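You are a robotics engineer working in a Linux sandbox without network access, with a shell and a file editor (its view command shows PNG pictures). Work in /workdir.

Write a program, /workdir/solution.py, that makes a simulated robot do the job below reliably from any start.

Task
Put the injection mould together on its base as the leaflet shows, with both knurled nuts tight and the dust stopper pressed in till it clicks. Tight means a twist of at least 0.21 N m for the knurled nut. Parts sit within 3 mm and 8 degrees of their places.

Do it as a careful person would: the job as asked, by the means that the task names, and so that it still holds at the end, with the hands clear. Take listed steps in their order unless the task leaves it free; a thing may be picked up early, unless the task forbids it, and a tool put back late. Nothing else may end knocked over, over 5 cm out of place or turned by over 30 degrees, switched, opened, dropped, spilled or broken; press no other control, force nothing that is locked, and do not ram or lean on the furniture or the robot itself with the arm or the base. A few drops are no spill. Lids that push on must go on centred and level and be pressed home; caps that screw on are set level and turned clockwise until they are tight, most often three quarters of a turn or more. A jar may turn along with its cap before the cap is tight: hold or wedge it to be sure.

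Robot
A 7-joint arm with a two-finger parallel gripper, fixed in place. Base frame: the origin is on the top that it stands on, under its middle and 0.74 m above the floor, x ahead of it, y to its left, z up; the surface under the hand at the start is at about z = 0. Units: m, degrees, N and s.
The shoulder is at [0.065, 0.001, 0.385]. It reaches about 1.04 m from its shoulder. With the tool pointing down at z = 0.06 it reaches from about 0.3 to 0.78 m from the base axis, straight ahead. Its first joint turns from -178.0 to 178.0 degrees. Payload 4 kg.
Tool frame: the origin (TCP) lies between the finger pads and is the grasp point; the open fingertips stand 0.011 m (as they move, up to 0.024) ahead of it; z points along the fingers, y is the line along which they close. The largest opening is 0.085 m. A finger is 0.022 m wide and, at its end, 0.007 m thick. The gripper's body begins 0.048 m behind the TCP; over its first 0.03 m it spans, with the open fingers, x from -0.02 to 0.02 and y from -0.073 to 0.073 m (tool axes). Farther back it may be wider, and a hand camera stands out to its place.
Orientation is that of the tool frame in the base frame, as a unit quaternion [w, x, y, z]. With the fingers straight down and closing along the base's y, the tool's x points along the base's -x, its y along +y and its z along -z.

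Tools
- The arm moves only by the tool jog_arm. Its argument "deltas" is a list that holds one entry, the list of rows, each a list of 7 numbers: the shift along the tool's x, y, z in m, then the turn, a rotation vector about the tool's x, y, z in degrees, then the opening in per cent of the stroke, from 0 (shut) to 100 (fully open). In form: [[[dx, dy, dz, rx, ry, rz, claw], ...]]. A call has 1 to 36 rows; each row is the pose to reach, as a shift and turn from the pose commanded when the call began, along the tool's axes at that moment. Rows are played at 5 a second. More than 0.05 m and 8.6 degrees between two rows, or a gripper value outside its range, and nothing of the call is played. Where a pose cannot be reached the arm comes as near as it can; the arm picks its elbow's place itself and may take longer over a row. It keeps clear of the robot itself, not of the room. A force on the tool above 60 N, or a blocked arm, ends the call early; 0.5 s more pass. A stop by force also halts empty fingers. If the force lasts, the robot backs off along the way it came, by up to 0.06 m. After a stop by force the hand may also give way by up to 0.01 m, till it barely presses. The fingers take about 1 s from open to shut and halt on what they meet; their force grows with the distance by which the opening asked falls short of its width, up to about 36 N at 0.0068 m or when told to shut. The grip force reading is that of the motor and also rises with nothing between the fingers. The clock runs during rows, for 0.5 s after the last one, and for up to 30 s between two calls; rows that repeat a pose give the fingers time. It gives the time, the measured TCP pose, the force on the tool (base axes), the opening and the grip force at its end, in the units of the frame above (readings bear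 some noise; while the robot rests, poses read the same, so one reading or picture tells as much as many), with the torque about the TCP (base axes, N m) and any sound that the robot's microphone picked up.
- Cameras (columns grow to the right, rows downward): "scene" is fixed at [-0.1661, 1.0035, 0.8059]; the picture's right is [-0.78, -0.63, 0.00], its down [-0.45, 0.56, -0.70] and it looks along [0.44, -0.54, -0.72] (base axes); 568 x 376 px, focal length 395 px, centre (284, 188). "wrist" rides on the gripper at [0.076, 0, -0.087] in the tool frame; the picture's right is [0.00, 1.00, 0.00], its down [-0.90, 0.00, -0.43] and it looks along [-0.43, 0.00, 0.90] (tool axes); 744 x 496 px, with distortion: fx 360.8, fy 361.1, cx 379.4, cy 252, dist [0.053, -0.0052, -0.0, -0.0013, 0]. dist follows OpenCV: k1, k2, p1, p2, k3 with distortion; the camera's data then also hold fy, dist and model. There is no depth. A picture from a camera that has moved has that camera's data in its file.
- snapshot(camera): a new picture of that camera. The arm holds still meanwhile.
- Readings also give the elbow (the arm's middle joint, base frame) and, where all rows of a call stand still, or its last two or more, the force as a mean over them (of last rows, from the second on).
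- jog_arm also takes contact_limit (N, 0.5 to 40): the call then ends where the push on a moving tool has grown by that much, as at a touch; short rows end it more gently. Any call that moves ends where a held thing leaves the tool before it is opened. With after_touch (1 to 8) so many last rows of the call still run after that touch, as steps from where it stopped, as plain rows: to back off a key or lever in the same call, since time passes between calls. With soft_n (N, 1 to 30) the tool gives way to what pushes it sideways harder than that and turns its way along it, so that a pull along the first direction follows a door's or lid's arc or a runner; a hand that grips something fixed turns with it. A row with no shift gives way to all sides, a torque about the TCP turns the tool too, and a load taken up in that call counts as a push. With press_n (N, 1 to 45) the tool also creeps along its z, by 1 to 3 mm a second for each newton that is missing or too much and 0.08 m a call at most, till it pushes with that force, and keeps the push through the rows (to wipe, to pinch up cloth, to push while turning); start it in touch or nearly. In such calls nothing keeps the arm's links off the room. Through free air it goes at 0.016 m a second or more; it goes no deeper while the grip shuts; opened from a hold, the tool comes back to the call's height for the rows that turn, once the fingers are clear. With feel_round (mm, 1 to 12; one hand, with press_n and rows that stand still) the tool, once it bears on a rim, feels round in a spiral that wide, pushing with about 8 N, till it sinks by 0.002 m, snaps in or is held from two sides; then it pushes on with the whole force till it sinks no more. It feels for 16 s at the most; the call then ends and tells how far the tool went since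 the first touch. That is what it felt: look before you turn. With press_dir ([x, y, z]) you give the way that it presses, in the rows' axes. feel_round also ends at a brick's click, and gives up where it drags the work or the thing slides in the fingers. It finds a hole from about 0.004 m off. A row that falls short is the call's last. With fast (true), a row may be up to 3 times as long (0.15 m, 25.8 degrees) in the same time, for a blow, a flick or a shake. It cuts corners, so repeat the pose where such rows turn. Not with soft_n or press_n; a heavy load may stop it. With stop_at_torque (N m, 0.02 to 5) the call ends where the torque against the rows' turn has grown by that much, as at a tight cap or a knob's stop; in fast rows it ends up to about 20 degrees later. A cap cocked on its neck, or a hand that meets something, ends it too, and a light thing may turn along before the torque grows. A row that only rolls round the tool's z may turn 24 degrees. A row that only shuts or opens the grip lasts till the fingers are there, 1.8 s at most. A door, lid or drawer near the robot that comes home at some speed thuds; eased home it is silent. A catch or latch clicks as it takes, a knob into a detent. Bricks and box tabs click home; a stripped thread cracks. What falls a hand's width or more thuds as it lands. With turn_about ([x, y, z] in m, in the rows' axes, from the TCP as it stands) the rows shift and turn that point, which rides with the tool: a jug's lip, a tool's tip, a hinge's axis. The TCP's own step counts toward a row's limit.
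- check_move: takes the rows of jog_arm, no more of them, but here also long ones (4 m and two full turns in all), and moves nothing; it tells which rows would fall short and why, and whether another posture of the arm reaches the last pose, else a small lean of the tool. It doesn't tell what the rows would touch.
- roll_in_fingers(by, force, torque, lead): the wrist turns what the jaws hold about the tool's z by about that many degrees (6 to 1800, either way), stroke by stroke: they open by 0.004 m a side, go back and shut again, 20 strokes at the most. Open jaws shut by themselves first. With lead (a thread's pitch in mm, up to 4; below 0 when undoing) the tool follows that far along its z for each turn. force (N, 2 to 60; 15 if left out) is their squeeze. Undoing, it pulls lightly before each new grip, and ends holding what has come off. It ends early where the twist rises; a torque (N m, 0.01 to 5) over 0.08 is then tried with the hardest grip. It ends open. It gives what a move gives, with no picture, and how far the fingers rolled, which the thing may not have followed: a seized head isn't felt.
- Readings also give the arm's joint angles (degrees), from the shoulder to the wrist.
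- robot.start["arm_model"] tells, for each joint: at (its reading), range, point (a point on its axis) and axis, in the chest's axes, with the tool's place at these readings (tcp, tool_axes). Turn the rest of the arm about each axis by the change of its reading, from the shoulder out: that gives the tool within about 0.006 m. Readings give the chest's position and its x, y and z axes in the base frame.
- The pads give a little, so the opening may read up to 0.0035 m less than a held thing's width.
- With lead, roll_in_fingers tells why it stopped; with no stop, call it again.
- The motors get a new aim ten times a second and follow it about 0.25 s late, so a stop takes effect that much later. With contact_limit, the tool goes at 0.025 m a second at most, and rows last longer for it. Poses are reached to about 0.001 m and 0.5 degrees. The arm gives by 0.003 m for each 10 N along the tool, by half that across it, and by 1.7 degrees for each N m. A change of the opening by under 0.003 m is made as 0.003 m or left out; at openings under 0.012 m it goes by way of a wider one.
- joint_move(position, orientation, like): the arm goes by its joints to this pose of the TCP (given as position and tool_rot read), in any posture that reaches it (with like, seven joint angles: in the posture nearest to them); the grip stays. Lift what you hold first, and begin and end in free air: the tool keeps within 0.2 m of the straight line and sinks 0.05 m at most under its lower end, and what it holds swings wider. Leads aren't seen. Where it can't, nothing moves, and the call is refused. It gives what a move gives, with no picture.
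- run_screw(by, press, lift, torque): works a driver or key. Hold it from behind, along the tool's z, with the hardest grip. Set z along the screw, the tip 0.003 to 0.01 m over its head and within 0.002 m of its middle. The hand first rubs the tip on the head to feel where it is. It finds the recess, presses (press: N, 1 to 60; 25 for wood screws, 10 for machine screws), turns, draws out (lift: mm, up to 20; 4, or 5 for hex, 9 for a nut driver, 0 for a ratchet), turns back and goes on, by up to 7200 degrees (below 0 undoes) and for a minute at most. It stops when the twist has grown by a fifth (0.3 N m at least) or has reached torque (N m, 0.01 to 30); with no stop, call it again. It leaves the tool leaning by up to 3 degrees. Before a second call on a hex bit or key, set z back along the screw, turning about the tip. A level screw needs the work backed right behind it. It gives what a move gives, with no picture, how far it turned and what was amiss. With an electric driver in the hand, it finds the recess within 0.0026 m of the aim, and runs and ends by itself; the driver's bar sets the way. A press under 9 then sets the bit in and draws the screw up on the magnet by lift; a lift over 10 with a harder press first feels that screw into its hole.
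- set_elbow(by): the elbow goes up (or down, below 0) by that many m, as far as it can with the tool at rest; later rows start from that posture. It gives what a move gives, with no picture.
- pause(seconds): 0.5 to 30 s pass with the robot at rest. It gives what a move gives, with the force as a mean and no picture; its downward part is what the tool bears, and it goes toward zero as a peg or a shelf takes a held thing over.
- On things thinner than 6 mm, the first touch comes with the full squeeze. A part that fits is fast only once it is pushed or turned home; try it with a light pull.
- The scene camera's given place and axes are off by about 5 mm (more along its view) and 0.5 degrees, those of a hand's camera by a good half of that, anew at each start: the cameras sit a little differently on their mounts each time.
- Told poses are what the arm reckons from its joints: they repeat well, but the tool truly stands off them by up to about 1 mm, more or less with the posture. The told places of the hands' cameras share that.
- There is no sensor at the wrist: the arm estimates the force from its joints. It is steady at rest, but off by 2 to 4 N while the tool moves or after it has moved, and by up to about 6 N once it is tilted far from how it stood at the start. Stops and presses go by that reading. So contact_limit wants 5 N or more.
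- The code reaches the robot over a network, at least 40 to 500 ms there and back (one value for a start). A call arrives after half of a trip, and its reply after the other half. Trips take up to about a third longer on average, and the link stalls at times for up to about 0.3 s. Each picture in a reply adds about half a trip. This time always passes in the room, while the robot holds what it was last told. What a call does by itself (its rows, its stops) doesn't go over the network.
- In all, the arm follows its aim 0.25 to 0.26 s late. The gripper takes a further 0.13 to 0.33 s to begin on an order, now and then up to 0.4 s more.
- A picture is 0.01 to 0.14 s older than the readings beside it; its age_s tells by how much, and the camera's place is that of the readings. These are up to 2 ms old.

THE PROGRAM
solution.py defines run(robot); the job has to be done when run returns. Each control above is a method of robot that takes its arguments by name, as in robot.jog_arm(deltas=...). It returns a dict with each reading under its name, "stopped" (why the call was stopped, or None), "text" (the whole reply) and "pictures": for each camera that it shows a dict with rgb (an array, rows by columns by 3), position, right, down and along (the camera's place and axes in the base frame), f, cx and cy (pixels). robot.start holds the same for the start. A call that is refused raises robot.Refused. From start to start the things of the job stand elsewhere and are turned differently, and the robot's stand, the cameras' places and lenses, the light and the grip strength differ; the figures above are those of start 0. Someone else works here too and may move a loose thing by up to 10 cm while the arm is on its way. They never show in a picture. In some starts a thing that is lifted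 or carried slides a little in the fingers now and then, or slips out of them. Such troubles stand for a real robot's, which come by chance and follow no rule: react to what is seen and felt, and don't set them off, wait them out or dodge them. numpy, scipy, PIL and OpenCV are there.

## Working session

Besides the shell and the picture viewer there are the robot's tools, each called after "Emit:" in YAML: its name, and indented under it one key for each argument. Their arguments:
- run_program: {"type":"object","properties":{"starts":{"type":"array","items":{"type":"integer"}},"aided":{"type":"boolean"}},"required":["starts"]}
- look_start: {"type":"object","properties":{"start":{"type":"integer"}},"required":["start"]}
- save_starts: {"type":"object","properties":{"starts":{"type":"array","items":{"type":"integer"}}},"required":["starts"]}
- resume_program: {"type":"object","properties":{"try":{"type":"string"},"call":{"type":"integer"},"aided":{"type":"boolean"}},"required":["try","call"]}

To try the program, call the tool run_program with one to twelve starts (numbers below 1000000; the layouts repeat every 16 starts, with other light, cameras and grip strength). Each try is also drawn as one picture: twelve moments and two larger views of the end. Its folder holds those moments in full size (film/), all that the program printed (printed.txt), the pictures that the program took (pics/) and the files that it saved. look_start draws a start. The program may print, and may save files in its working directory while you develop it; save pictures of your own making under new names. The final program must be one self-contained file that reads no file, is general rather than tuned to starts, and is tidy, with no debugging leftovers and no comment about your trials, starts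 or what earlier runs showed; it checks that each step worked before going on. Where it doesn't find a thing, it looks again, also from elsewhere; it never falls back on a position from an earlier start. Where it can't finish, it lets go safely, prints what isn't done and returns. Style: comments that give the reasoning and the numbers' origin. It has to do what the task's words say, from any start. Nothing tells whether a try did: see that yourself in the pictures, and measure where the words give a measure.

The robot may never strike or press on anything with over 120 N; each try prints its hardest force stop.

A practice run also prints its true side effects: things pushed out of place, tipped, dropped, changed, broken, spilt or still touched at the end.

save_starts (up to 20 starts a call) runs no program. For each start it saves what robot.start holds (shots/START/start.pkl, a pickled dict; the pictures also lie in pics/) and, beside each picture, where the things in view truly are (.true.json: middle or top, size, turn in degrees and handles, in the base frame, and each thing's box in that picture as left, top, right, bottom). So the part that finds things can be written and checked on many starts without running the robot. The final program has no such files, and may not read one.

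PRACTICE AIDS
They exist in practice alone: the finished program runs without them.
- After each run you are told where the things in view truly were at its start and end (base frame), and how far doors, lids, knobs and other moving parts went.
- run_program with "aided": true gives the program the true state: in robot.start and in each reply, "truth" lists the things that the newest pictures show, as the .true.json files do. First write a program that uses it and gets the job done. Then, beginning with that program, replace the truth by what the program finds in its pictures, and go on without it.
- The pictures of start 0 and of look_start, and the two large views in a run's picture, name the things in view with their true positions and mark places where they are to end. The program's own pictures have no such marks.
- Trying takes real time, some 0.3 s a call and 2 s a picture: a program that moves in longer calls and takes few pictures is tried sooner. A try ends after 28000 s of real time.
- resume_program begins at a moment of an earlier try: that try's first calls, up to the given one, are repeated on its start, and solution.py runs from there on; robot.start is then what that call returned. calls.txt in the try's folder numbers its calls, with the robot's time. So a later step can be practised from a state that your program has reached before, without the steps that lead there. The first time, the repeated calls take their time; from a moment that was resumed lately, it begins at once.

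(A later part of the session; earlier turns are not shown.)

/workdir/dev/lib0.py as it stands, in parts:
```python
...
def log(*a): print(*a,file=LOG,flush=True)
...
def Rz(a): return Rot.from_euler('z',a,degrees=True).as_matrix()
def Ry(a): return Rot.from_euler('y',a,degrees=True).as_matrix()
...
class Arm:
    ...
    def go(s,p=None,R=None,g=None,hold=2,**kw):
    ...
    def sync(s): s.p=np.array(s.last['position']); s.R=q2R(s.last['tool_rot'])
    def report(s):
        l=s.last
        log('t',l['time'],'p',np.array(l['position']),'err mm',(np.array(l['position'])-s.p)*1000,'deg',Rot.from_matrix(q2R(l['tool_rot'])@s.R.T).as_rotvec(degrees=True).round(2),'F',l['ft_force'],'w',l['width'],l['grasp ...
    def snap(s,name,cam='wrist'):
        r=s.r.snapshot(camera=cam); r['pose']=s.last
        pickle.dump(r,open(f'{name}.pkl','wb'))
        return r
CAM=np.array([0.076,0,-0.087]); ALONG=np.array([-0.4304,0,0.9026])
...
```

```bash
cd /workdir/runs/004_start0; head -32 log.txt | cut -c1-220; tail -8 log.txt | cut -c1-220
cat > /workdir/dev/mont.py <<'E'
import sys,cv2,pickle,numpy as np
def load(f):
    if f.endswith('.png'): return cv2.imread(f)
    d=pickle.load(open(f if f.endswith('.pkl') else f+'.pkl','rb'))
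    return list(d['pictures'].values())[0]['rgb'][:,:,::-1].copy()
def mont(I,cols,out='/tmp/a.png',scale=1):
    h=max(i.shape[0] for i in I);w=max(i.shape[1] for i in I)
    I=[cv2.copyMakeBorder(i,0,h-i.shape[0],0,w-i.shape[1],0) for i in I]
    while len(I)%cols: I.append(np.zeros_like(I[0]))
    M=np.vstack([np.hstack(I[k:k+cols]) for k in range(0,len(I),cols)])
    if scale!=1: M=cv2.resize(M,None,fx=scale,fy=scale,interpolation=cv2.INTER_AREA if scale<1 else cv2.INTER_CUBIC)
    cv2.imwrite(out,M)
if __name__=='__main__':
    mont([load(f) for f in sys.argv[3:]],int(sys.argv[1]),scale=float(sys.argv[2]))
E
python3 /workdir/dev/mont.py 2 1 stand0 scene0 base7 g0 
```

```text
t 3.4 p [-0.0002  0.6002  0.0998] err mm [-0.2  0.2 -0.2] deg [-0.16  0.    0.  ] F [-0.9, 0.1, 1.0] w 0.0852 0.1 q [88.3, 59.7, -15.3, 69.8, 16.6, 52.8, 163.6] 
t 4.9 p [-0.0002  0.6002  0.1   ] err mm [-0.2  0.2  0. ] deg [-0.16  0.    0.  ] F [-0.9, 0.0, 0.9] w 0.0852 0.1 q [88.3, 59.6, -15.3, 69.8, 16.6, 52.7, 163.6] 
t 7.0 p [-0.0002  0.6002  0.0999] err mm [-0.2  0.2 -0.1] deg [-0.16  0.    0.  ] F [-1.0, 0.0, 0.9] w 0.0683 0.1 q [88.3, 59.7, -15.3, 69.8, 16.6, 52.7, 163.6] 
t 9.2 p [-0.0002  0.6002  0.0999] err mm [-0.2  0.2 -0.1] deg [-0.16  0.    0.  ] F [-0.9, 0.0, 0.9] w 0.0564 0.0 q [88.3, 59.7, -15.3, 69.8, 16.6, 52.7, 163.6] 
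t 11.3 p [-0.0002  0.6001  0.0998] err mm [-0.2  0.1 -0.2] deg [-0.16  0.    0.  ] F [-0.9, 0.1, 0.9] w 0.0423 0.1 q [88.3, 59.7, -15.3, 69.8, 16.6, 52.7, 163.6] 
t 13.3 p [-0.0002  0.6001  0.0998] err mm [-0.2  0.1 -0.2] deg [-0.16  0.    0.  ] F [-0.9, 0.1, 0.9] w 0.0304 0.0 q [88.3, 59.7, -15.3, 69.8, 16.6, 52.7, 163.6] 
t 15.4 p [-0.0002  0.6001  0.0997] err mm [-0.2  0.1 -0.3] deg [-0.16  0.    0.  ] F [-0.9, 0.1, 0.9] w 0.0172 0.1 q [88.3, 59.7, -15.3, 69.8, 16.6, 52.7, 163.6] 
t 17.4 p [-0.0002  0.6001  0.0997] err mm [-0.2  0.1 -0.3] deg [-0.16  0.    0.  ] F [-0.9, 0.1, 1.0] w 0.0068 0.0 q [88.3, 59.7, -15.3, 69.8, 16.6, 52.7, 163.6] 
t 19.5 p [-0.0003  0.6001  0.0997] err mm [-0.3  0.1 -0.3] deg [-0.16  0.    0.  ] F [-1.0, 0.1, 1.0] w 0.0 28.7 q [88.3, 59.7, -15.3, 69.8, 16.6, 52.7, 163.6] 
taken
t 21.1 p [-0.0003  0.5997  0.2004] err mm [-0.3 -0.3  0.4] deg [-0.24  0.08 -0.16] F [0.1, 0.5, -2.3] w 0.0852 0.1 q [87.7, 51.8, -16.8, 66.3, 14.5, 64.1, 165.1] 
t 24.4 p [0.2226 0.4233 0.1896] err mm [-31.7446  24.6446   0.95  ] deg [-0.11  0.04 -5.67] F [-1.2, -0.1, -0.2] w 0.0852 0.0 q [34.4, 95.7, -116.9, 101.0, 90.6, 117.4, 175.4] 
t 26.7 p [0.1995 0.4157 0.19  ] err mm [-32.5   26.3    1.35] deg [ 0.    0.   -5.91] F [-0.1, -0.3, 0.3] w 0.0852 0.2 q [30.4, 80.9, -99.1, 103.9, 78.9, 96.5, 128.5] 
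t 28.9 p [0.1788 0.4273 0.1899] err mm [-30.8554  28.6446   1.25  ] deg [ 0.21  0.09 -5.85] F [-1.8, -0.4, 0.0] w 0.0852 0.0 q [33.1, 77.4, -95.0, 103.1, 76.7, 91.8, 82.1] 
t 31.2 p [0.1716 0.4508 0.1904] err mm [-28.8   29.8    1.75] deg [ 0.    0.11 -5.84] F [-2.1, -0.1, -0.6] w 0.0852 0.0 q [35.9, 73.7, -89.6, 98.6, 73.9, 87.1, 40.1] 
t 33.5 p [0.1831 0.4719 0.1902] err mm [-26.5554  28.5554   1.55  ] deg [-0.21  0.09 -5.82] F [-3.3, 1.2, -0.4] w 0.0852 0.1 q [37.3, 70.7, -84.3, 93.6, 70.8, 83.6, 0.5] 
t 35.7 p [0.2064 0.4792 0.1907] err mm [-25.6   26.6    2.05] deg [-0.16 -0.   -5.68] F [-0.8, -1.0, -0.3] w 0.0852 0.0 q [36.4, 67.7, -79.2, 90.6, 67.3, 79.8, -38.5] 
t 38.0 p [0.2277 0.4678 0.1902] err mm [-26.6446  24.4554   1.55  ] deg [-0.19  0.17 -5.74] F [-1.3, -0.6, -0.1] w 0.0852 0.1 q [34.2, 63.3, -73.2, 91.6, 62.5, 74.3, -78.7] 
t 41.4 p [0.1834 0.472  0.1904] err mm [-26.2554  28.6554   1.75  ] deg [ 0.11 -0.04 -5.67] F [1.1, -0.2, -0.5] w 0.0852 0.0 q [37.1, 71.2, -85.0, 93.8, 71.5, 84.0, 0.2] 
t 43.8 p [0.131  0.455  0.1592] err mm [-29.0297  34.       1.9198] deg [-0.21 -0.08 -5.87] F [0.3, 1.6, -0.5] w 0.0852 0.0 q [63.1, 70.9, -71.8, 98.3, 82.0, 98.8, 18.1] 
t 45.7 p [0.1313 0.4549 0.2013] err mm [-28.7297  33.9      1.3   ] deg [ 0.11  0.23 -5.62] F [-1.2, -0.8, 0.2] w 0.0852 0.1 q [40.5, 72.1, -89.9, 98.9, 72.3, 87.0, 35.4] 
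t 46.5 p [0.1314 0.455  0.2014] err mm [-28.6297  34.       1.4   ] deg [ 0.11  0.11 -5.62] F [-1.2, -0.8, 0.2] w 0.0852 0.1 q [40.5, 72.1, -89.9, 98.9, 72.3, 87.0, 35.4] 
t 47.8 p [0.1077 0.6139 0.2007] err mm [-12.132  36.9     0.7  ] deg [-0.34  0.11 -5.62] F [-1.4, -0.4, -0.3] w 0.0852 0.1 q [60.2, 76.4, -85.4, 61.2, 75.6, 92.8, 53.2] 
t 49.4 p [0.1074 0.614  0.0877] err mm [-12.432  37.      1.258] deg [ 0.11  0.11 -5.62] F [-0.4, 0.7, 0.9] w 0.0852 0.0 q [59.2, 85.3, -80.8, 65.6, 81.8, 83.5, 50.5] 
t 50.8 p [0.1069 0.6143 0.2023] err mm [-12.932  37.3     2.3  ] deg [ 0.11  0.11 -5.62] F [-0.8, 0.5, 1.0] w 0.0852 0.0 q [60.1, 76.2, -85.4, 61.7, 75.6, 92.4, 52.9] 
t 53.5 p [0.1053 0.6164 0.2007] err mm [-12.1918  36.611    0.7   ] deg [ 0.03  0.32 -5.53] F [-1.4, 0.3, -0.4] w 0.0852 0.1 q [60.5, 78.9, -90.4, 60.8, 80.2, 95.7, 132.6] 
t 55.1 p [0.1052 0.6169 0.0876] err mm [-12.2918  37.111    1.158 ] deg [-0.25 -0.06 -5.69] F [-2.6, -0.1, -0.2] w 0.0852 0.0 q [59.8, 88.0, -85.9, 64.2, 86.2, 87.4, 130.4] 
t 56.4 p [0.1052 0.6164 0.2016] err mm [-12.2918  36.611    1.6   ] deg [-0.09 -0.07 -5.69] F [-0.2, 1.9, -0.8] w 0.0852 0.0 q [60.7, 78.7, -90.3, 60.7, 80.2, 95.9, 132.4] 
t 59.1 p [0.2528 0.6506 0.2011] err mm [-9.032 22.6    1.1  ] deg [-0.11  0.   -5.84] F [-2.2, 0.4, 0.4] w 0.0852 0.1 q [57.6, 78.3, -83.7, 38.9, 77.7, 95.3, 77.8] 
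t 60.7 p [0.2535 0.6505 0.0857] err mm [-8.332 22.5    1.258] deg [ 0.    0.   -5.73] F [-0.4, 0.0, -0.3] w 0.0852 0.1 q [55.7, 87.6, -82.2, 44.1, 82.7, 86.4, 74.9] 
t 62.1 p [0.2532 0.6502 0.2018] err mm [-8.632 22.2    1.8  ] deg [ 0.   -0.11 -5.62] F [-0.6, 0.5, 0.0] w 0.0852 0.0 q [57.4, 78.6, -84.9, 39.3, 78.9, 95.6, 77.7] 
t 64.8 p [0.2512 0.6535 0.2015] err mm [-8.2918 22.711   1.5   ] deg [-0.32  0.03 -5.85] F [-0.4, -0.4, 1.1] w 0.0852 0.1 q [58.5, 79.3, -86.7, 37.3, 80.9, 96.8, 158.1] 
t 161.6 p [-0.037   0.3352  0.2024] err mm [-40.832  50.2     2.4  ] deg [ 0.   -0.23 -5.84] F [-0.5, -0.3, 0.8] w 0.0852 0.0 q [58.6, 52.9, -78.7, 119.8, 60.4, 64.3, 6.5] 
t 163.2 p [-0.0372  0.3346  0.0784] err mm [-41.032  49.6     1.958] deg [-0.11 -0.11 -5.73] F [-0.3, 0.3, -0.3] w 0.0852 0.0 q [66.3, 65.3, -62.4, 124.1, 82.1, 54.4, -7.4] 
t 164.6 p [-0.0375  0.3351  0.2022] err mm [-41.332  50.1     2.2  ] deg [ 0.11 -0.11 -5.73] F [-2.7, -1.5, -0.1] w 0.0852 0.1 q [58.7, 52.6, -78.4, 119.9, 60.2, 63.9, 6.7] 
t 167.3 p [-0.0394  0.3382  0.2023] err mm [-40.8918  50.411    2.3   ] deg [-0.07  0.09 -5.85] F [-0.9, -0.7, 0.4] w 0.0852 0.1 q [58.3, 65.3, -90.9, 119.1, 67.7, 79.0, 78.8] 
t 168.9 p [-0.0396  0.3376  0.0785] err mm [-41.0918  49.811    2.058 ] deg [-0.01 -0.16 -5.85] F [-2.0, 2.1, -0.7] w 0.0852 0.1 q [62.3, 77.6, -76.0, 123.4, 87.0, 71.7, 70.4] 
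t 170.5 p [-0.0389  0.3377  0.252 ] err mm [-40.3918  49.911    2.    ] deg [ 0.    0.   -6.01] F [-2.3, -0.3, -0.5] w 0.0852 0.0 q [56.6, 60.8, -96.1, 115.6, 61.0, 82.7, 82.1] 
t 173.6 p [0.304  0.1646 0.2522] err mm [-56.   14.6   2.2] deg [-0.34  0.   -5.73] F [-2.1, 0.2, 0.7] w 0.0852 0.0 q [-18.2, 63.3, -104.6, 125.0, 60.0, 86.1, 65.1] 
t 177.6 p [0.254  0.1337 0.2087] err mm [-44.4305  33.7     19.1233] deg [ -8.9    0.13 -55.99] F [-1.2, 2.0, -1.5] w 0.0852 0.1 q [-12.3, 104.8, -136.4, 131.7, 58.9, 117.5, 175.3] 
```

View /tmp/a.png

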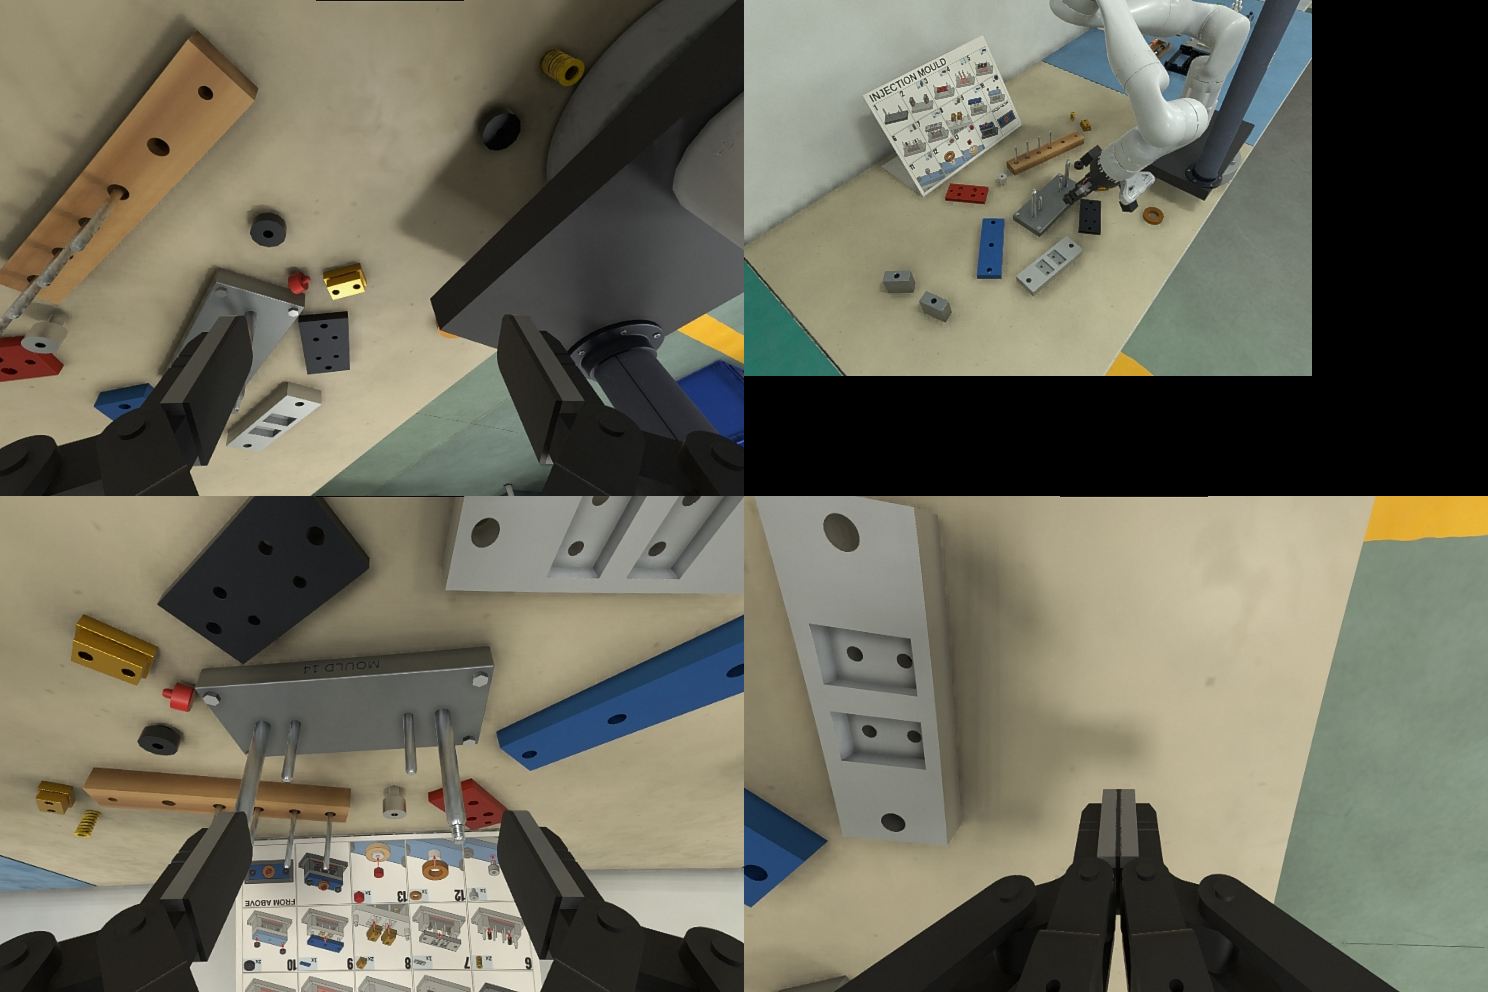

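```bash
cd /workdir && cat >> dev/lib0.py <<'E'
AX=np.array([0.06,0,0])
NAT=np.diag([1.,-1,-1])   # camera on the far side
def polar(p,R):
    d=np.array(p)-AX; a=np.degrees(np.arctan2(d[1],d[0])); Q=Rz(-a)@R
    z=Q[:,2]; ax=np.cross([0,0,-1.],z); s=np.linalg.norm(ax)
    sw=ax/s*np.degrees(np.arctan2(s,-z[2])) if s>1e-9 else np.zeros(3)
    T=Rot.from_rotvec(-sw,degrees=True).as_matrix()@Q
    tw=np.degrees(np.arctan2(T[1,0],T[0,0]))
    return np.array([np.hypot(d[0],d[1]),a,d[2],sw[0],sw[1],tw])
def unpolar(v):
    r,a,z,sx,sy,tw=v
    return AX+Rz(a)@[r,0,z], Rz(a)@Rot.from_rotvec([sx,sy,0],degrees=True).as_matrix()@Rz(tw)@NAT
def travel(s,p,R,g=None,hold=2):
    g=s.g if g is None else g
    a,b=polar(s.p,s.R),polar(p,R)
    n=1
    while True:
        P=[unpolar(a+(b-a)*k/n) for k in range(n+1)]
        if all(np.linalg.norm(u[0]-v[0])<0.046 and Rot.from_matrix(u[1].T@v[1]).magnitude()<np.radians(8) for u,v in zip(P,P[1:])): break
        n+=1
    P=P[1:]+[P[-1]]*hold
    while P:
        C,P=P[:20],P[20:]
        rows=[[float(x) for x in (*(s.R.T@(u-s.p)),*Rot.from_matrix(s.R.T@V).as_rotvec(degrees=True),g)] for u,V in C]
        s.last=s.r.jog_arm(deltas=[rows]); s.p,s.R=C[-1]; s.g=g
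        if s.last['stopped'] or 'short' in s.last['text']: log(s.last['text']); s.report(); s.sync(); return
    s.report()
    if np.linalg.norm(s.p-s.last['position'])>0.004: log(s.last['text']); s.sync()
Arm.travel=travel
E
cat > dev/e3.py <<'E'
def run(robot):
    a=Arm(robot)
    c=robot.start['pictures']['scene']
    mid=c['position']-c['along']*c['position'][2]/c['along'][2]
    az=np.degrees(np.arctan2(mid[1],mid[0]-0.06)); log(mid,az)
    a.go([a.p[0],a.p[1],0.38])
    k=0
    for d in (-60,-30,0,30,60):
        A=np.clip(az+d,-100,100)
        a.travel(*unpolar([0.33,A,0.30,0,-10,0])); a.snap(f's{k}'); k+=1
    for d in (50,25,0,-25,-50):
        A=np.clip(az+d,-100,100)
        a.travel(*unpolar([0.50,A,0.36,0,-40,0])); a.snap(f's{k}'); k+=1
    a.snap('scene','scene')
    if abs(c['position'][0]-0.8754)<0.01:
        t=c['position']+c['along']*0.5
        for i,(tw,g) in enumerate(((0,100),(90,100),(-90,50),(-40,0),(135,30))):
            v=polar(t,NAT); v[3:]=[0,0,tw]; v[2]-=0.08
            a.travel(*unpolar(v),g=g,hold=5); a.snap(f'hand{i}','scene')
E
cat dev/lib0.py dev/e3.py > solution.py
```

```text
(no output)
```

Emit:
run_program:
  starts: [9,6]

```text
start 9: the program ran to its end; ended at 49 s after 35 calls; force stops 0; side effects: none; picture: runs/005_start9/film.png
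truly, at the start (base frame, m): ejector plate middle [0.057, 0.524, 0.006], turned -141.0 degrees; retainer plate middle [0.325, 0.377, 0.005], turned 17.0 degrees; core plate middle [0.234, 0.055, 0.01], turned -75.0 degrees; cavity plate middle [0.16, 0.293, 0.009], turned -30.0 degrees; ejector pin middle [0.484, 0.382, 0.048], turned 0.0 degrees; ejector pin middle [0.524, 0.382, 0.048], turned 0.0 degrees; ejector pin middle [0.564, 0.382, 0.048], turned 0.0 degrees; ejector pin middle [0.604, 0.382, 0.048], turned 0.0 degrees; spacer block middle [0.065, 0.405, 0.026], turned -77.0 degrees; return spring middle [0.7, 0.218, 0.015], turned -100.0 degrees; core insert middle [0.624, 0.29, 0.01], turned 93.0 degrees; spacer block middle [0.157, 0.395, 0.026], turned -90.0 degrees; return spring middle [0.753, 0.357, 0.015], turned 85.0 degrees; core insert middle [0.501, 0.145, 0.01], turned -102.0 degrees; sprue bush middle [0.533, 0.451, 0.017], turned 53.0 degrees; locating ring middle [0.525, 0.059, 0.006], turned 26.0 degrees
truly, at the end (base frame, m): core plate middle [0.234, 0.055, 0.01], turned -75.0 degrees; cavity plate middle [0.16, 0.293, 0.009], turned -30.0 degrees; ejector pin middle [0.484, 0.382, 0.048], turned 0.0 degrees; ejector pin middle [0.524, 0.382, 0.048], turned 0.0 degrees; ejector pin middle [0.564, 0.382, 0.048], turned 0.0 degrees; ejector pin middle [0.604, 0.382, 0.048], turned 0.0 degrees; return spring middle [0.7, 0.218, 0.015], turned -100.0 degrees; core insert middle [0.624, 0.29, 0.01], turned 93.0 degrees; return spring middle [0.753, 0.357, 0.015], turned 85.0 degrees; core insert middle [0.501, 0.145, 0.01], turned -102.0 degrees; sprue bush middle [0.533, 0.451, 0.017], turned 53.0 degrees; locating ring middle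 [0.525, 0.059, 0.006], turned 26.0 degrees; knurled nut middle [0.518, 0.248, 0.008], turned -150.0 degrees; knurled nut middle [0.74, 0.286, 0.008], turned 84.0 degrees; dust stopper middle [0.605, 0.441, 0.01], turned 135.0 degrees

start 6: the program ran to its end; ended at 36 s after 23 calls; force stops 0; side effects: none; picture: runs/005_start6/film.png
truly, at the start (base frame, m): ejector plate middle [0.301, 0.371, 0.006], turned -157.0 degrees; retainer plate middle [0.376, 0.275, 0.005], turned 127.0 degrees; core plate middle [0.197, 0.119, 0.01], turned -51.0 degrees; cavity plate middle [0.331, 0.149, 0.009], turned -27.0 degrees; ejector pin middle [0.468, 0.065, 0.048], turned -42.0 degrees; ejector pin middle [0.498, 0.038, 0.048], turned -42.0 degrees; ejector pin middle [0.528, 0.011, 0.048], turned -42.0 degrees; ejector pin middle [0.557, -0.015, 0.048], turned -42.0 degrees; spacer block middle [0.202, 0.286, 0.026], turned -148.0 degrees; return spring middle [0.344, -0.253, 0.015], turned 28.0 degrees; core insert middle [0.522, -0.096, 0.01], turned -91.0 degrees; spacer block middle [0.174, -0.08, 0.026], turned 165.0 degrees; return spring middle [0.364, -0.14, 0.015], turned -67.0 degrees; core insert middle [0.318, -0.197, 0.01], turned -148.0 degrees; sprue bush middle [0.469, -0.208, 0.017], turned 64.0 degrees; locating ring middle [0.598, 0.053, 0.006], turned -132.0 degrees
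truly, at the end (base frame, m): ejector plate middle [0.301, 0.371, 0.006], turned -157.0 degrees; core plate middle [0.197, 0.119, 0.01], turned -51.0 degrees; cavity plate middle [0.331, 0.149, 0.009], turned -27.0 degrees; ejector pin middle [0.498, 0.038, 0.048], turned -42.0 degrees; ejector pin middle [0.528, 0.011, 0.048], turned -42.0 degrees; ejector pin middle [0.557, -0.015, 0.048], turned -42.0 degrees; spacer block middle [0.202, 0.286, 0.026], turned -148.0 degrees; return spring middle [0.344, -0.253, 0.015], turned 28.0 degrees; core insert middle [0.522, -0.096, 0.01], turned -91.0 degrees; spacer block middle [0.174, -0.08, 0.026], turned 165.0 degrees; return spring middle [0.364, -0.14, 0.015], turned -67.0 degrees; core insert middle [0.318, -0.197, 0.01], turned -148.0 degrees; sprue bush middle [0.469, -0.208, 0.017], turned 64.0 degrees; locating ring middle [0.598, 0.053, 0.006], turned -132.0 degrees; knurled nut middle [0.657, -0.331, 0.008], turned 163.0 degrees; knurled nut middle [0.725, -0.187, 0.008], turned -145.0 degrees
```

```bash
cd /workdir/runs/005_start9; cat log.txt | cut -c1-200; python3 - <<'E'
import sys; sys.path.insert(0,'/workdir/dev')
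from mont import *
I=[cv2.resize(load(f's{k}'),(496,331),interpolation=cv2.INTER_AREA) for k in (1,2,3,6,7,8)]
H=[cv2.resize(load(f'hand{k}')[0:300,134:434],(496,496),interpolation=cv2.INTER_CUBIC) for k in (0,1,2)]
cv2.imwrite('/tmp/a.png',np.vstack([np.hstack(I[:3]),np.hstack(I[3:]),np.hstack(H)]))
E
```

```text
[0.309 0.347 0.   ] 54.340632307287606
t 1.1 p [0.4614 0.2878 0.3808] err mm [ 0.1 -0.4  0.8] deg [0. 0. 0.] F [-1.5, -0.2, 0.7] w 0.0853 0.1 q [23.2, 28.1, -20.3, 76.1, 9.6, 77.4, 136.6] 
t 7.5 p [ 0.3882 -0.0326  0.3   ] err mm [-0.1915 -0.0574  0.    ] deg [ 0.24 -0.01  0.27] F [-0.4, 1.9, 0.7] w 0.0853 0.1 q [9.8, 4.2, 17.2, 125.3, -2.6, 40.7, 3.6] 
t 9.3 p [0.3602 0.136  0.3001] err mm [-0.4667 -0.013   0.1   ] deg [-0.06  0.13 -0.12] F [0.0, 0.4, 0.7] w 0.0853 0.1 q [25.7, 4.6, 1.7, 124.7, -0.2, 40.9, 0.3] 
t 11.2 p [0.2522 0.2677 0.2999] err mm [-0.1785 -0.4241 -0.1   ] deg [ 0.04 -0.04  0.13] F [0.4, 0.1, 0.3] w 0.0853 0.1 q [41.4, 5.0, -13.5, 124.5, 1.8, 40.7, -1.4] 
t 13.1 p [0.0921 0.3286 0.3001] err mm [-0.4426  0.2085  0.1   ] deg [ 0.07 -0.13 -0.29] F [-0.5, -0.8, -0.1] w 0.0853 0.1 q [57.9, 6.0, -28.5, 124.1, 5.1, 40.7, -5.5] 
t 14.6 p [0.0027 0.3246 0.2999] err mm [ 0.0039 -0.3866 -0.1   ] deg [ 0.03 -0.14  0.01] F [0.2, 0.6, 0.3] w 0.0853 0.1 q [71.6, 6.1, -30.6, 124.1, 5.5, 40.7, -5.6] 
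t 16.5 p [-0.0264  0.4924  0.3596] err mm [ 0.4241 -0.0039 -0.4   ] deg [-0.25  0.07 -0.04] F [-2.0, -0.2, -0.6] w 0.0853 0.0 q [80.2, 9.7, -22.1, 121.3, 22.4, 10.5, -21.3] 
t 18.4 p [0.1526 0.491  0.3598] err mm [ 0.1151 -0.3721 -0.2   ] deg [ 0.12  0.08 -0.27] F [-0.9, 0.6, -1.1] w 0.0853 0.0 q [64.5, 9.2, -16.6, 121.7, 18.6, 9.8, -18.1] 
t 20.4 p [0.3516 0.4056 0.36  ] err mm [ 0.1174 -0.6486 -0.    ] deg [ 0.09  0.12 -0.12] F [-0.7, 1.0, -0.7] w 0.0853 0.0 q [42.8, 8.9, -12.6, 121.7, 12.0, 9.7, -11.4] 
t 22.5 p [0.4958 0.2442 0.3601] err mm [-0.061  -0.8004  0.1   ] deg [0.15 0.02 0.05] F [-1.5, 2.7, 0.7] w 0.0853 0.0 q [21.9, 8.6, -7.8, 121.8, 5.8, 9.6, -5.2] 
t 24.6 p [0.5579 0.0373 0.3595] err mm [-0.6659 -0.5429 -0.5   ] deg [ 0.21 -0.02  0.12] F [-0.5, 1.1, 1.0] w 0.0853 0.0 q [1.7, 8.5, -2.4, 122.0, -0.1, 9.5, 0.4] 
t 27.9 p [0.6278 0.1316 0.4361] err mm [ 0.05 -0.4  -0.1 ] deg [0.11 0.01 0.12] F [-2.1, 0.8, 0.4] w 0.0853 0.0 q [11.9, 40.2, -2.7, 42.7, 1.7, 97.2, -0.6] 
t 32.0 p [0.6275 0.1313 0.4363] err mm [-0.25 -0.7   0.1 ] deg [ 0.09 -0.07 -0.18] F [-0.4, 0.5, -0.7] w 0.0853 0.0 q [5.8, 41.3, -19.7, 42.5, 12.9, 97.6, 83.8] 
t 38.8 p [0.6276 0.1313 0.4362] err mm [-0.15 -0.7   0.  ] deg [ 0.14  0.18 -0.18] F [-0.8, -0.5, -0.4] w 0.0424 0.1 q [18.3, 40.2, 15.0, 43.1, -9.9, 97.7, -85.2] 
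t 41.9 p [0.6278 0.1318 0.4364] err mm [ 0.05 -0.2   0.2 ] deg [-0.03 -0.11 -0.27] F [-0.5, -0.2, 0.5] w 0.0 30.5 q [15.0, 39.9, 5.4, 43.1, -3.4, 97.0, -38.4] 
t 48.5 p [0.6283 0.1315 0.4365] err mm [ 0.55 -0.5   0.3 ] deg [ 0.08 -0.14 -0.25] F [-1.5, 0.7, 0.2] w 0.026 0.1 q [3.3, 42.3, -27.8, 42.2, 18.4, 98.2, 126.1] 
```

View /tmp/a.png

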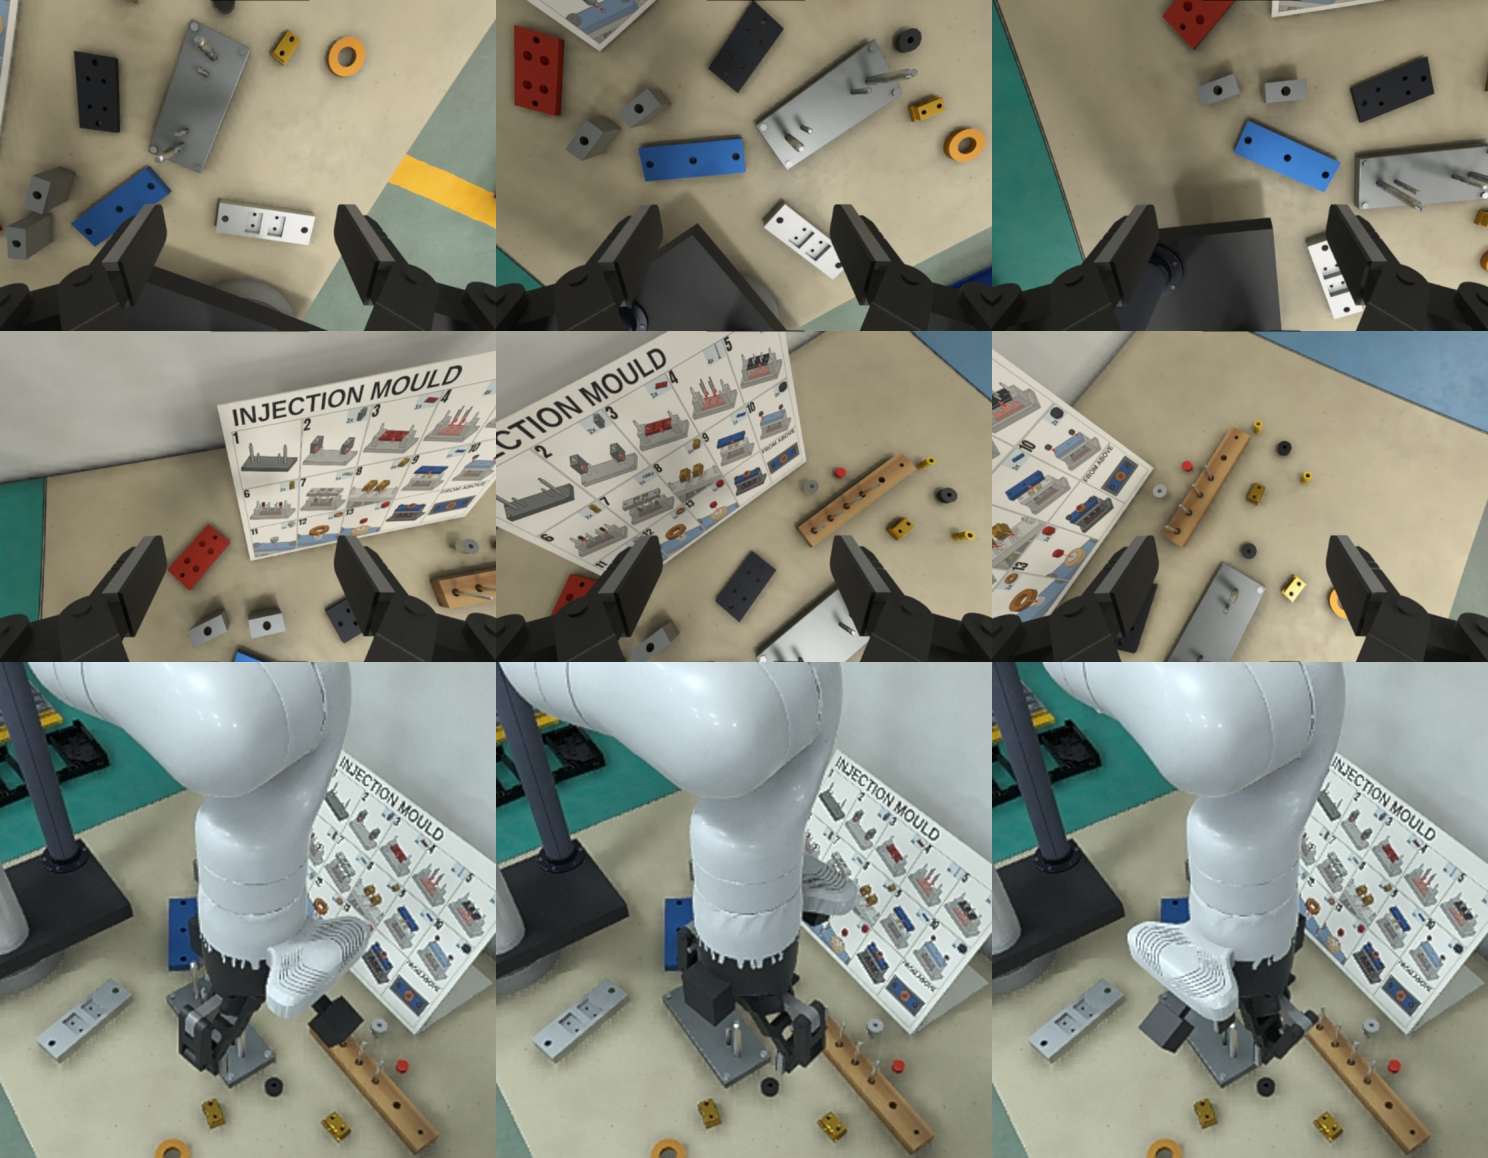

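```bash
cd /workdir/runs/004_start0; cat > /workdir/dev/crop.py <<'E'
import sys,cv2,pickle,numpy as np
def cam(f):
    d=pickle.load(open(f if f.endswith('.pkl') else f+'.pkl','rb')); return list(d['pictures'].values())[0]
def proj(c,P):
    d=np.atleast_2d(P)-c['position']; z=d@c['along']; x=d@c['right']/z; y=d@c['down']/z
    if 'dist' in c:
        k1,k2,p1,p2,k3=c['dist']; r=x*x+y*y; s=1+k1*r+k2*r*r
        x,y=x*s+2*p1*x*y+p2*(r+2*x*x),y*s+p1*(r+2*y*y)+2*p2*x*y
    return np.c_[c['cx']+c['f']*x,c['cy']+c.get('fy',c['f'])*y]
def crop(f,P,half,out=370):
    c=cam(f); u,v=proj(c,np.array(P))[0]; s=out/(2*half)
    M=np.array([[s,0,out/2-s*u],[0,s,out/2-s*v]])
    return cv2.warpAffine(c['rgb'][:,:,::-1],M,(out,out),flags=cv2.INTER_CUBIC)
E
python3 - <<'E'
import sys; sys.path.insert(0,'/workdir/dev')
from crop import *; from mont import mont
T=dict(ej=((0.435,0.539,0.012),130),bush=((0.387,0.447,0.02),55),pin=((0.387,0.334,0.05),110),ins2=((0.351,0.077,0.01),65),spring=((0.409,0.07,0.015),45),nut=((0.259,0.252,0.01),55),ring=((0.001,0.285,0.01),80))
I=[crop(f'{n}{k}',P,h) for n,(P,h) in T.items() for k in (0,1)]
I+=[crop('nut1',(0.205,0.305,0.01),40),crop('base7',(0.232,0.49,0.11),40)]
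mont(I,4)
E
```

```text
(no output)
```

View /tmp/a.png

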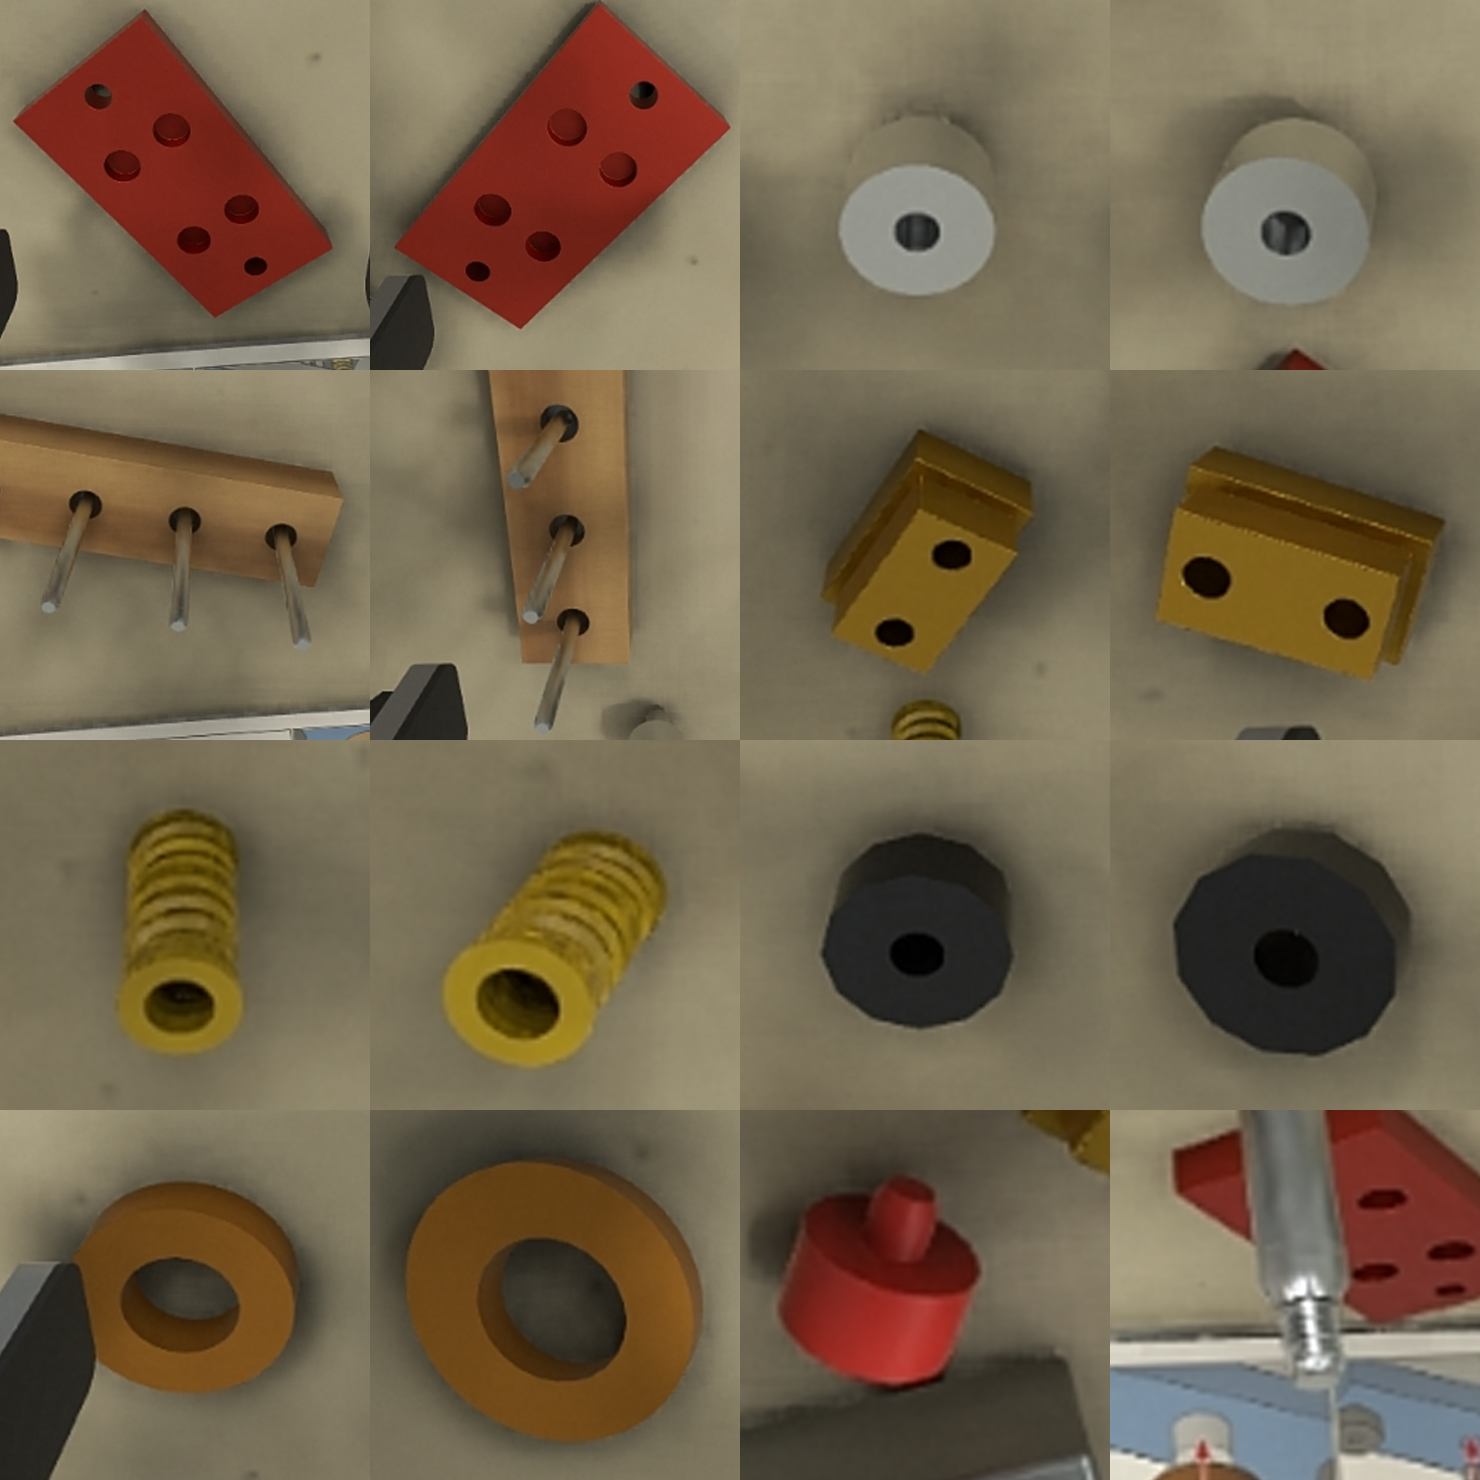

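```bash
cd /workdir && cat > dev/e4.py <<'E'
def run(robot):
    a=Arm(robot)
    c=robot.start['pictures']['scene']
    a.go([a.p[0],a.p[1],0.45])
    t=c['position']+c['along']*0.38+c['down']*0.09
    z=c['down']
    for i,(x,g) in enumerate(((c['right'],100),(-c['along'],100),(-c['along'],66),(-c['along'],30),(-c['along'],5))):
        R=np.c_[x,np.cross(z,x),z]
        a.travel(t,R,g=g,hold=6); a.snap(f'hand{i}','scene')
    a.travel(*unpolar([0.45,30,0.3,0,0,0]),g=100)
    def at(T,d,tw,tilt,name):
        v=polar(T,NAT); v[3:]=[0,0,tw]; R=unpolar(v)[1]@Ry(tilt)
        p=np.array(T)-R@ALONG*d-R@CAM
        a.travel([a.p[0],a.p[1],max(0.2,a.p[2])],a.R,hold=0); a.travel([p[0],p[1],max(0.2,p[2])],R,hold=0); a.go(p,R); a.snap(name)
    B=[0.365,0.215,0.04]
    for i,(tw,tilt,d) in enumerate(((-130,0,.24),(-45,0,.24),(0,20,.22),(45,0,.24),(135,0,.24),(45,-25,.25))): at(B,d,tw,tilt,f'base{i}')
    for n,T,d in (('ej',(0.057,0.524,0.012),.15),('ret',(0.325,0.377,0.01),.15),('cav',(0.16,0.293,0.018),.17),('core',(0.234,0.055,0.02),.17),('sp',(0.157,0.395,0.05),.14),('ins',(0.501,0.145,0.02),.135),('ring',(0.525,0.059,0.012),.14),('nut',(0.518,0.248,0.016),.14),('spr',(0.7,0.218,0.03),.135),('bush',(0.55,0.445,0.03),.2),('rack',(0.58,0.382,0.04),.2)):
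        for k,(tw,tilt) in enumerate(((0,20),(90,10))):
            if n in('bush',): tw+=90
            at(T,d,tw,tilt,f'{n}{k}')
E
cat dev/lib0.py dev/e4.py > solution.py
```

```text
(no output)
```

Emit:
run_program:
  starts: [9]

```text
start 9: the program ran to its end; ended at 198 s after 126 calls; force stops 1, the hardest at 60 N; side effects: none; picture: runs/006_start9/film.png
truly, at the start (base frame, m): ejector plate middle [0.057, 0.524, 0.006], turned -141.0 degrees; retainer plate middle [0.325, 0.377, 0.005], turned 17.0 degrees; core plate middle [0.234, 0.055, 0.01], turned -75.0 degrees; cavity plate middle [0.16, 0.293, 0.009], turned -30.0 degrees; ejector pin middle [0.484, 0.382, 0.048], turned 0.0 degrees; ejector pin middle [0.524, 0.382, 0.048], turned 0.0 degrees; ejector pin middle [0.564, 0.382, 0.048], turned 0.0 degrees; ejector pin middle [0.604, 0.382, 0.048], turned 0.0 degrees; spacer block middle [0.065, 0.405, 0.026], turned -77.0 degrees; return spring middle [0.7, 0.218, 0.015], turned -100.0 degrees; core insert middle [0.624, 0.29, 0.01], turned 93.0 degrees; spacer block middle [0.157, 0.395, 0.026], turned -90.0 degrees; return spring middle [0.753, 0.357, 0.015], turned 85.0 degrees; core insert middle [0.501, 0.145, 0.01], turned -102.0 degrees; sprue bush middle [0.533, 0.451, 0.017], turned 53.0 degrees; locating ring middle [0.525, 0.059, 0.006], turned 26.0 degrees
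truly, at the end (base frame, m): ejector plate middle [-0.015, 0.559, 0.006], turned -145.0 degrees; retainer plate middle [0.325, 0.377, 0.005], turned 17.0 degrees; core plate middle [0.234, 0.055, 0.01], turned -75.0 degrees; cavity plate middle [0.16, 0.293, 0.009], turned -30.0 degrees; ejector pin middle [0.484, 0.382, 0.048], turned 0.0 degrees; ejector pin middle [0.524, 0.382, 0.048], turned 0.0 degrees; ejector pin middle [0.564, 0.382, 0.048], turned 0.0 degrees; ejector pin middle [0.604, 0.382, 0.048], turned 0.0 degrees; spacer block middle [0.065, 0.405, 0.026], turned -77.0 degrees; return spring middle [0.7, 0.218, 0.015], turned -100.0 degrees; core insert middle [0.624, 0.29, 0.01], turned 93.0 degrees; spacer block middle [0.157, 0.395, 0.026], turned -90.0 degrees; return spring middle [0.753, 0.357, 0.015], turned 85.0 degrees; core insert middle [0.501, 0.145, 0.01], turned -102.0 degrees; sprue bush middle [0.533, 0.451, 0.017], turned 53.0 degrees; locating ring middle [0.525, 0.059, 0.006], turned 26.0 degrees
```

```bash
cd /workdir/runs/006_start9; grep -n -v '^t ' log.txt | cut -c1-260 | grep -v -e chest -e tool_rot -e width -e grasp_f -e wrist_t -e elbow: | head -50; awk '{ if ($1=="t" && length($0)>175) print }' log.txt | cut -c1-300 | head; python3 - <<'E'
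import sys; sys.path.insert(0,'/workdir/dev')
from mont import *
H=[cv2.resize(load(f'hand{k}')[0:340,144:424],None,fx=1.8,fy=1.8,interpolation=cv2.INTER_CUBIC) for k in range(5)]
H=[(255*(h/255.)**0.6).astype(np.uint8) for h in H]
mont(H,3)
E
```

```text
39:time: 83.5
40:position: [0.1706, 0.2862, 0.2005]
42:ft_force: [-0.1, 1.4, 0.6]
46:joint angles: [58.5, 15.3, -10.0, 145.2, 27.7, 2.4, -14.7]
48:out of reach, approached as far as the arm can: row 9 (row 9: joint 4 at its end (1 is at the shoulder); short by 0.005 m and 2.0 degrees)
49:joints allow a turn about the tool's z of: [210.0, -250.0]
55:time: 86.6
56:position: [0.1679, 0.2925, 0.3204]
58:ft_force: [-1.1, -0.3, -1.0]
62:joint angles: [28.1, -4.5, -36.7, 130.4, -8.6, 36.1, 21.7]
64:joints allow a turn about the tool's z of: [220.0, -160.0]
70:time: 95.8
71:position: [0.2275, 0.1784, 0.1996]
73:ft_force: [-1.4, 1.9, 0.0]
77:joint angles: [-8.5, 21.8, -57.4, 145.0, 40.7, 18.8, 16.3]
79:out of reach, approached as far as the arm can: row 9 (row 9: joint 4 at its end (1 is at the shoulder); short by 0.013 m and 7.0 degrees)
80:joints allow a turn about the tool's z of: [230.0, -210.0]
86:time: 98.1
87:position: [0.217, 0.1991, 0.3167]
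89:ft_force: [0.2, 1.3, -0.9]
93:joint angles: [-50.3, 19.8, -110.5, 130.4, 19.8, 48.8, 28.2]
95:joints allow a turn about the tool's z of: [240.0, -230.0]
98:time: 99.7
99:position: [0.2415, 0.0485, 0.2064]
101:ft_force: [-0.3, 0.7, 0.5]
105:joint angles: [-59.1, 40.8, -87.2, 144.9, 49.5, 42.6, 40.5]
107:out of reach, approached as far as the arm can: row 5 (row 5: joint 4 at its end (1 is at the shoulder); short by 0.01 m and 0.0 degrees)
108:joints allow a turn about the tool's z of: [270.0, -170.0]
114:time: 101.8
115:position: [0.2429, 0.0486, 0.319]
117:ft_force: [-0.5, 0.9, -0.8]
121:joint angles: [-75.7, 41.0, -117.1, 131.3, 29.7, 67.8, 49.5]
123:joints allow a turn about the tool's z of: [290.0, -160.0]
t 98.1 p [0.217  0.1991 0.3167] err mm [  7.2053 151.7511 116.7   ] deg [-11.52   2.92  81.82] F [0.2, 1.3, -0.9] w 0.0853 0.1 q [-50.3, 19.8, -110.5, 130.4, 19.8, 48.8, 28.2] 
t 147.1 p [0.4916 0.2355 0.0703] err mm [-1.5512  0.9552 22.6947] deg [ 0.25  0.71 -0.15] F [-1.3, 1.3, 0.6] w 0.0853 0.0 q [31.9, 47.8, 5.3, 118.2, 37.7, -6.8, -39.1] stopped in row 5: the force on the tool passed its limit at 60 N (the readings are from after the stop); the commanded pose is now t
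```

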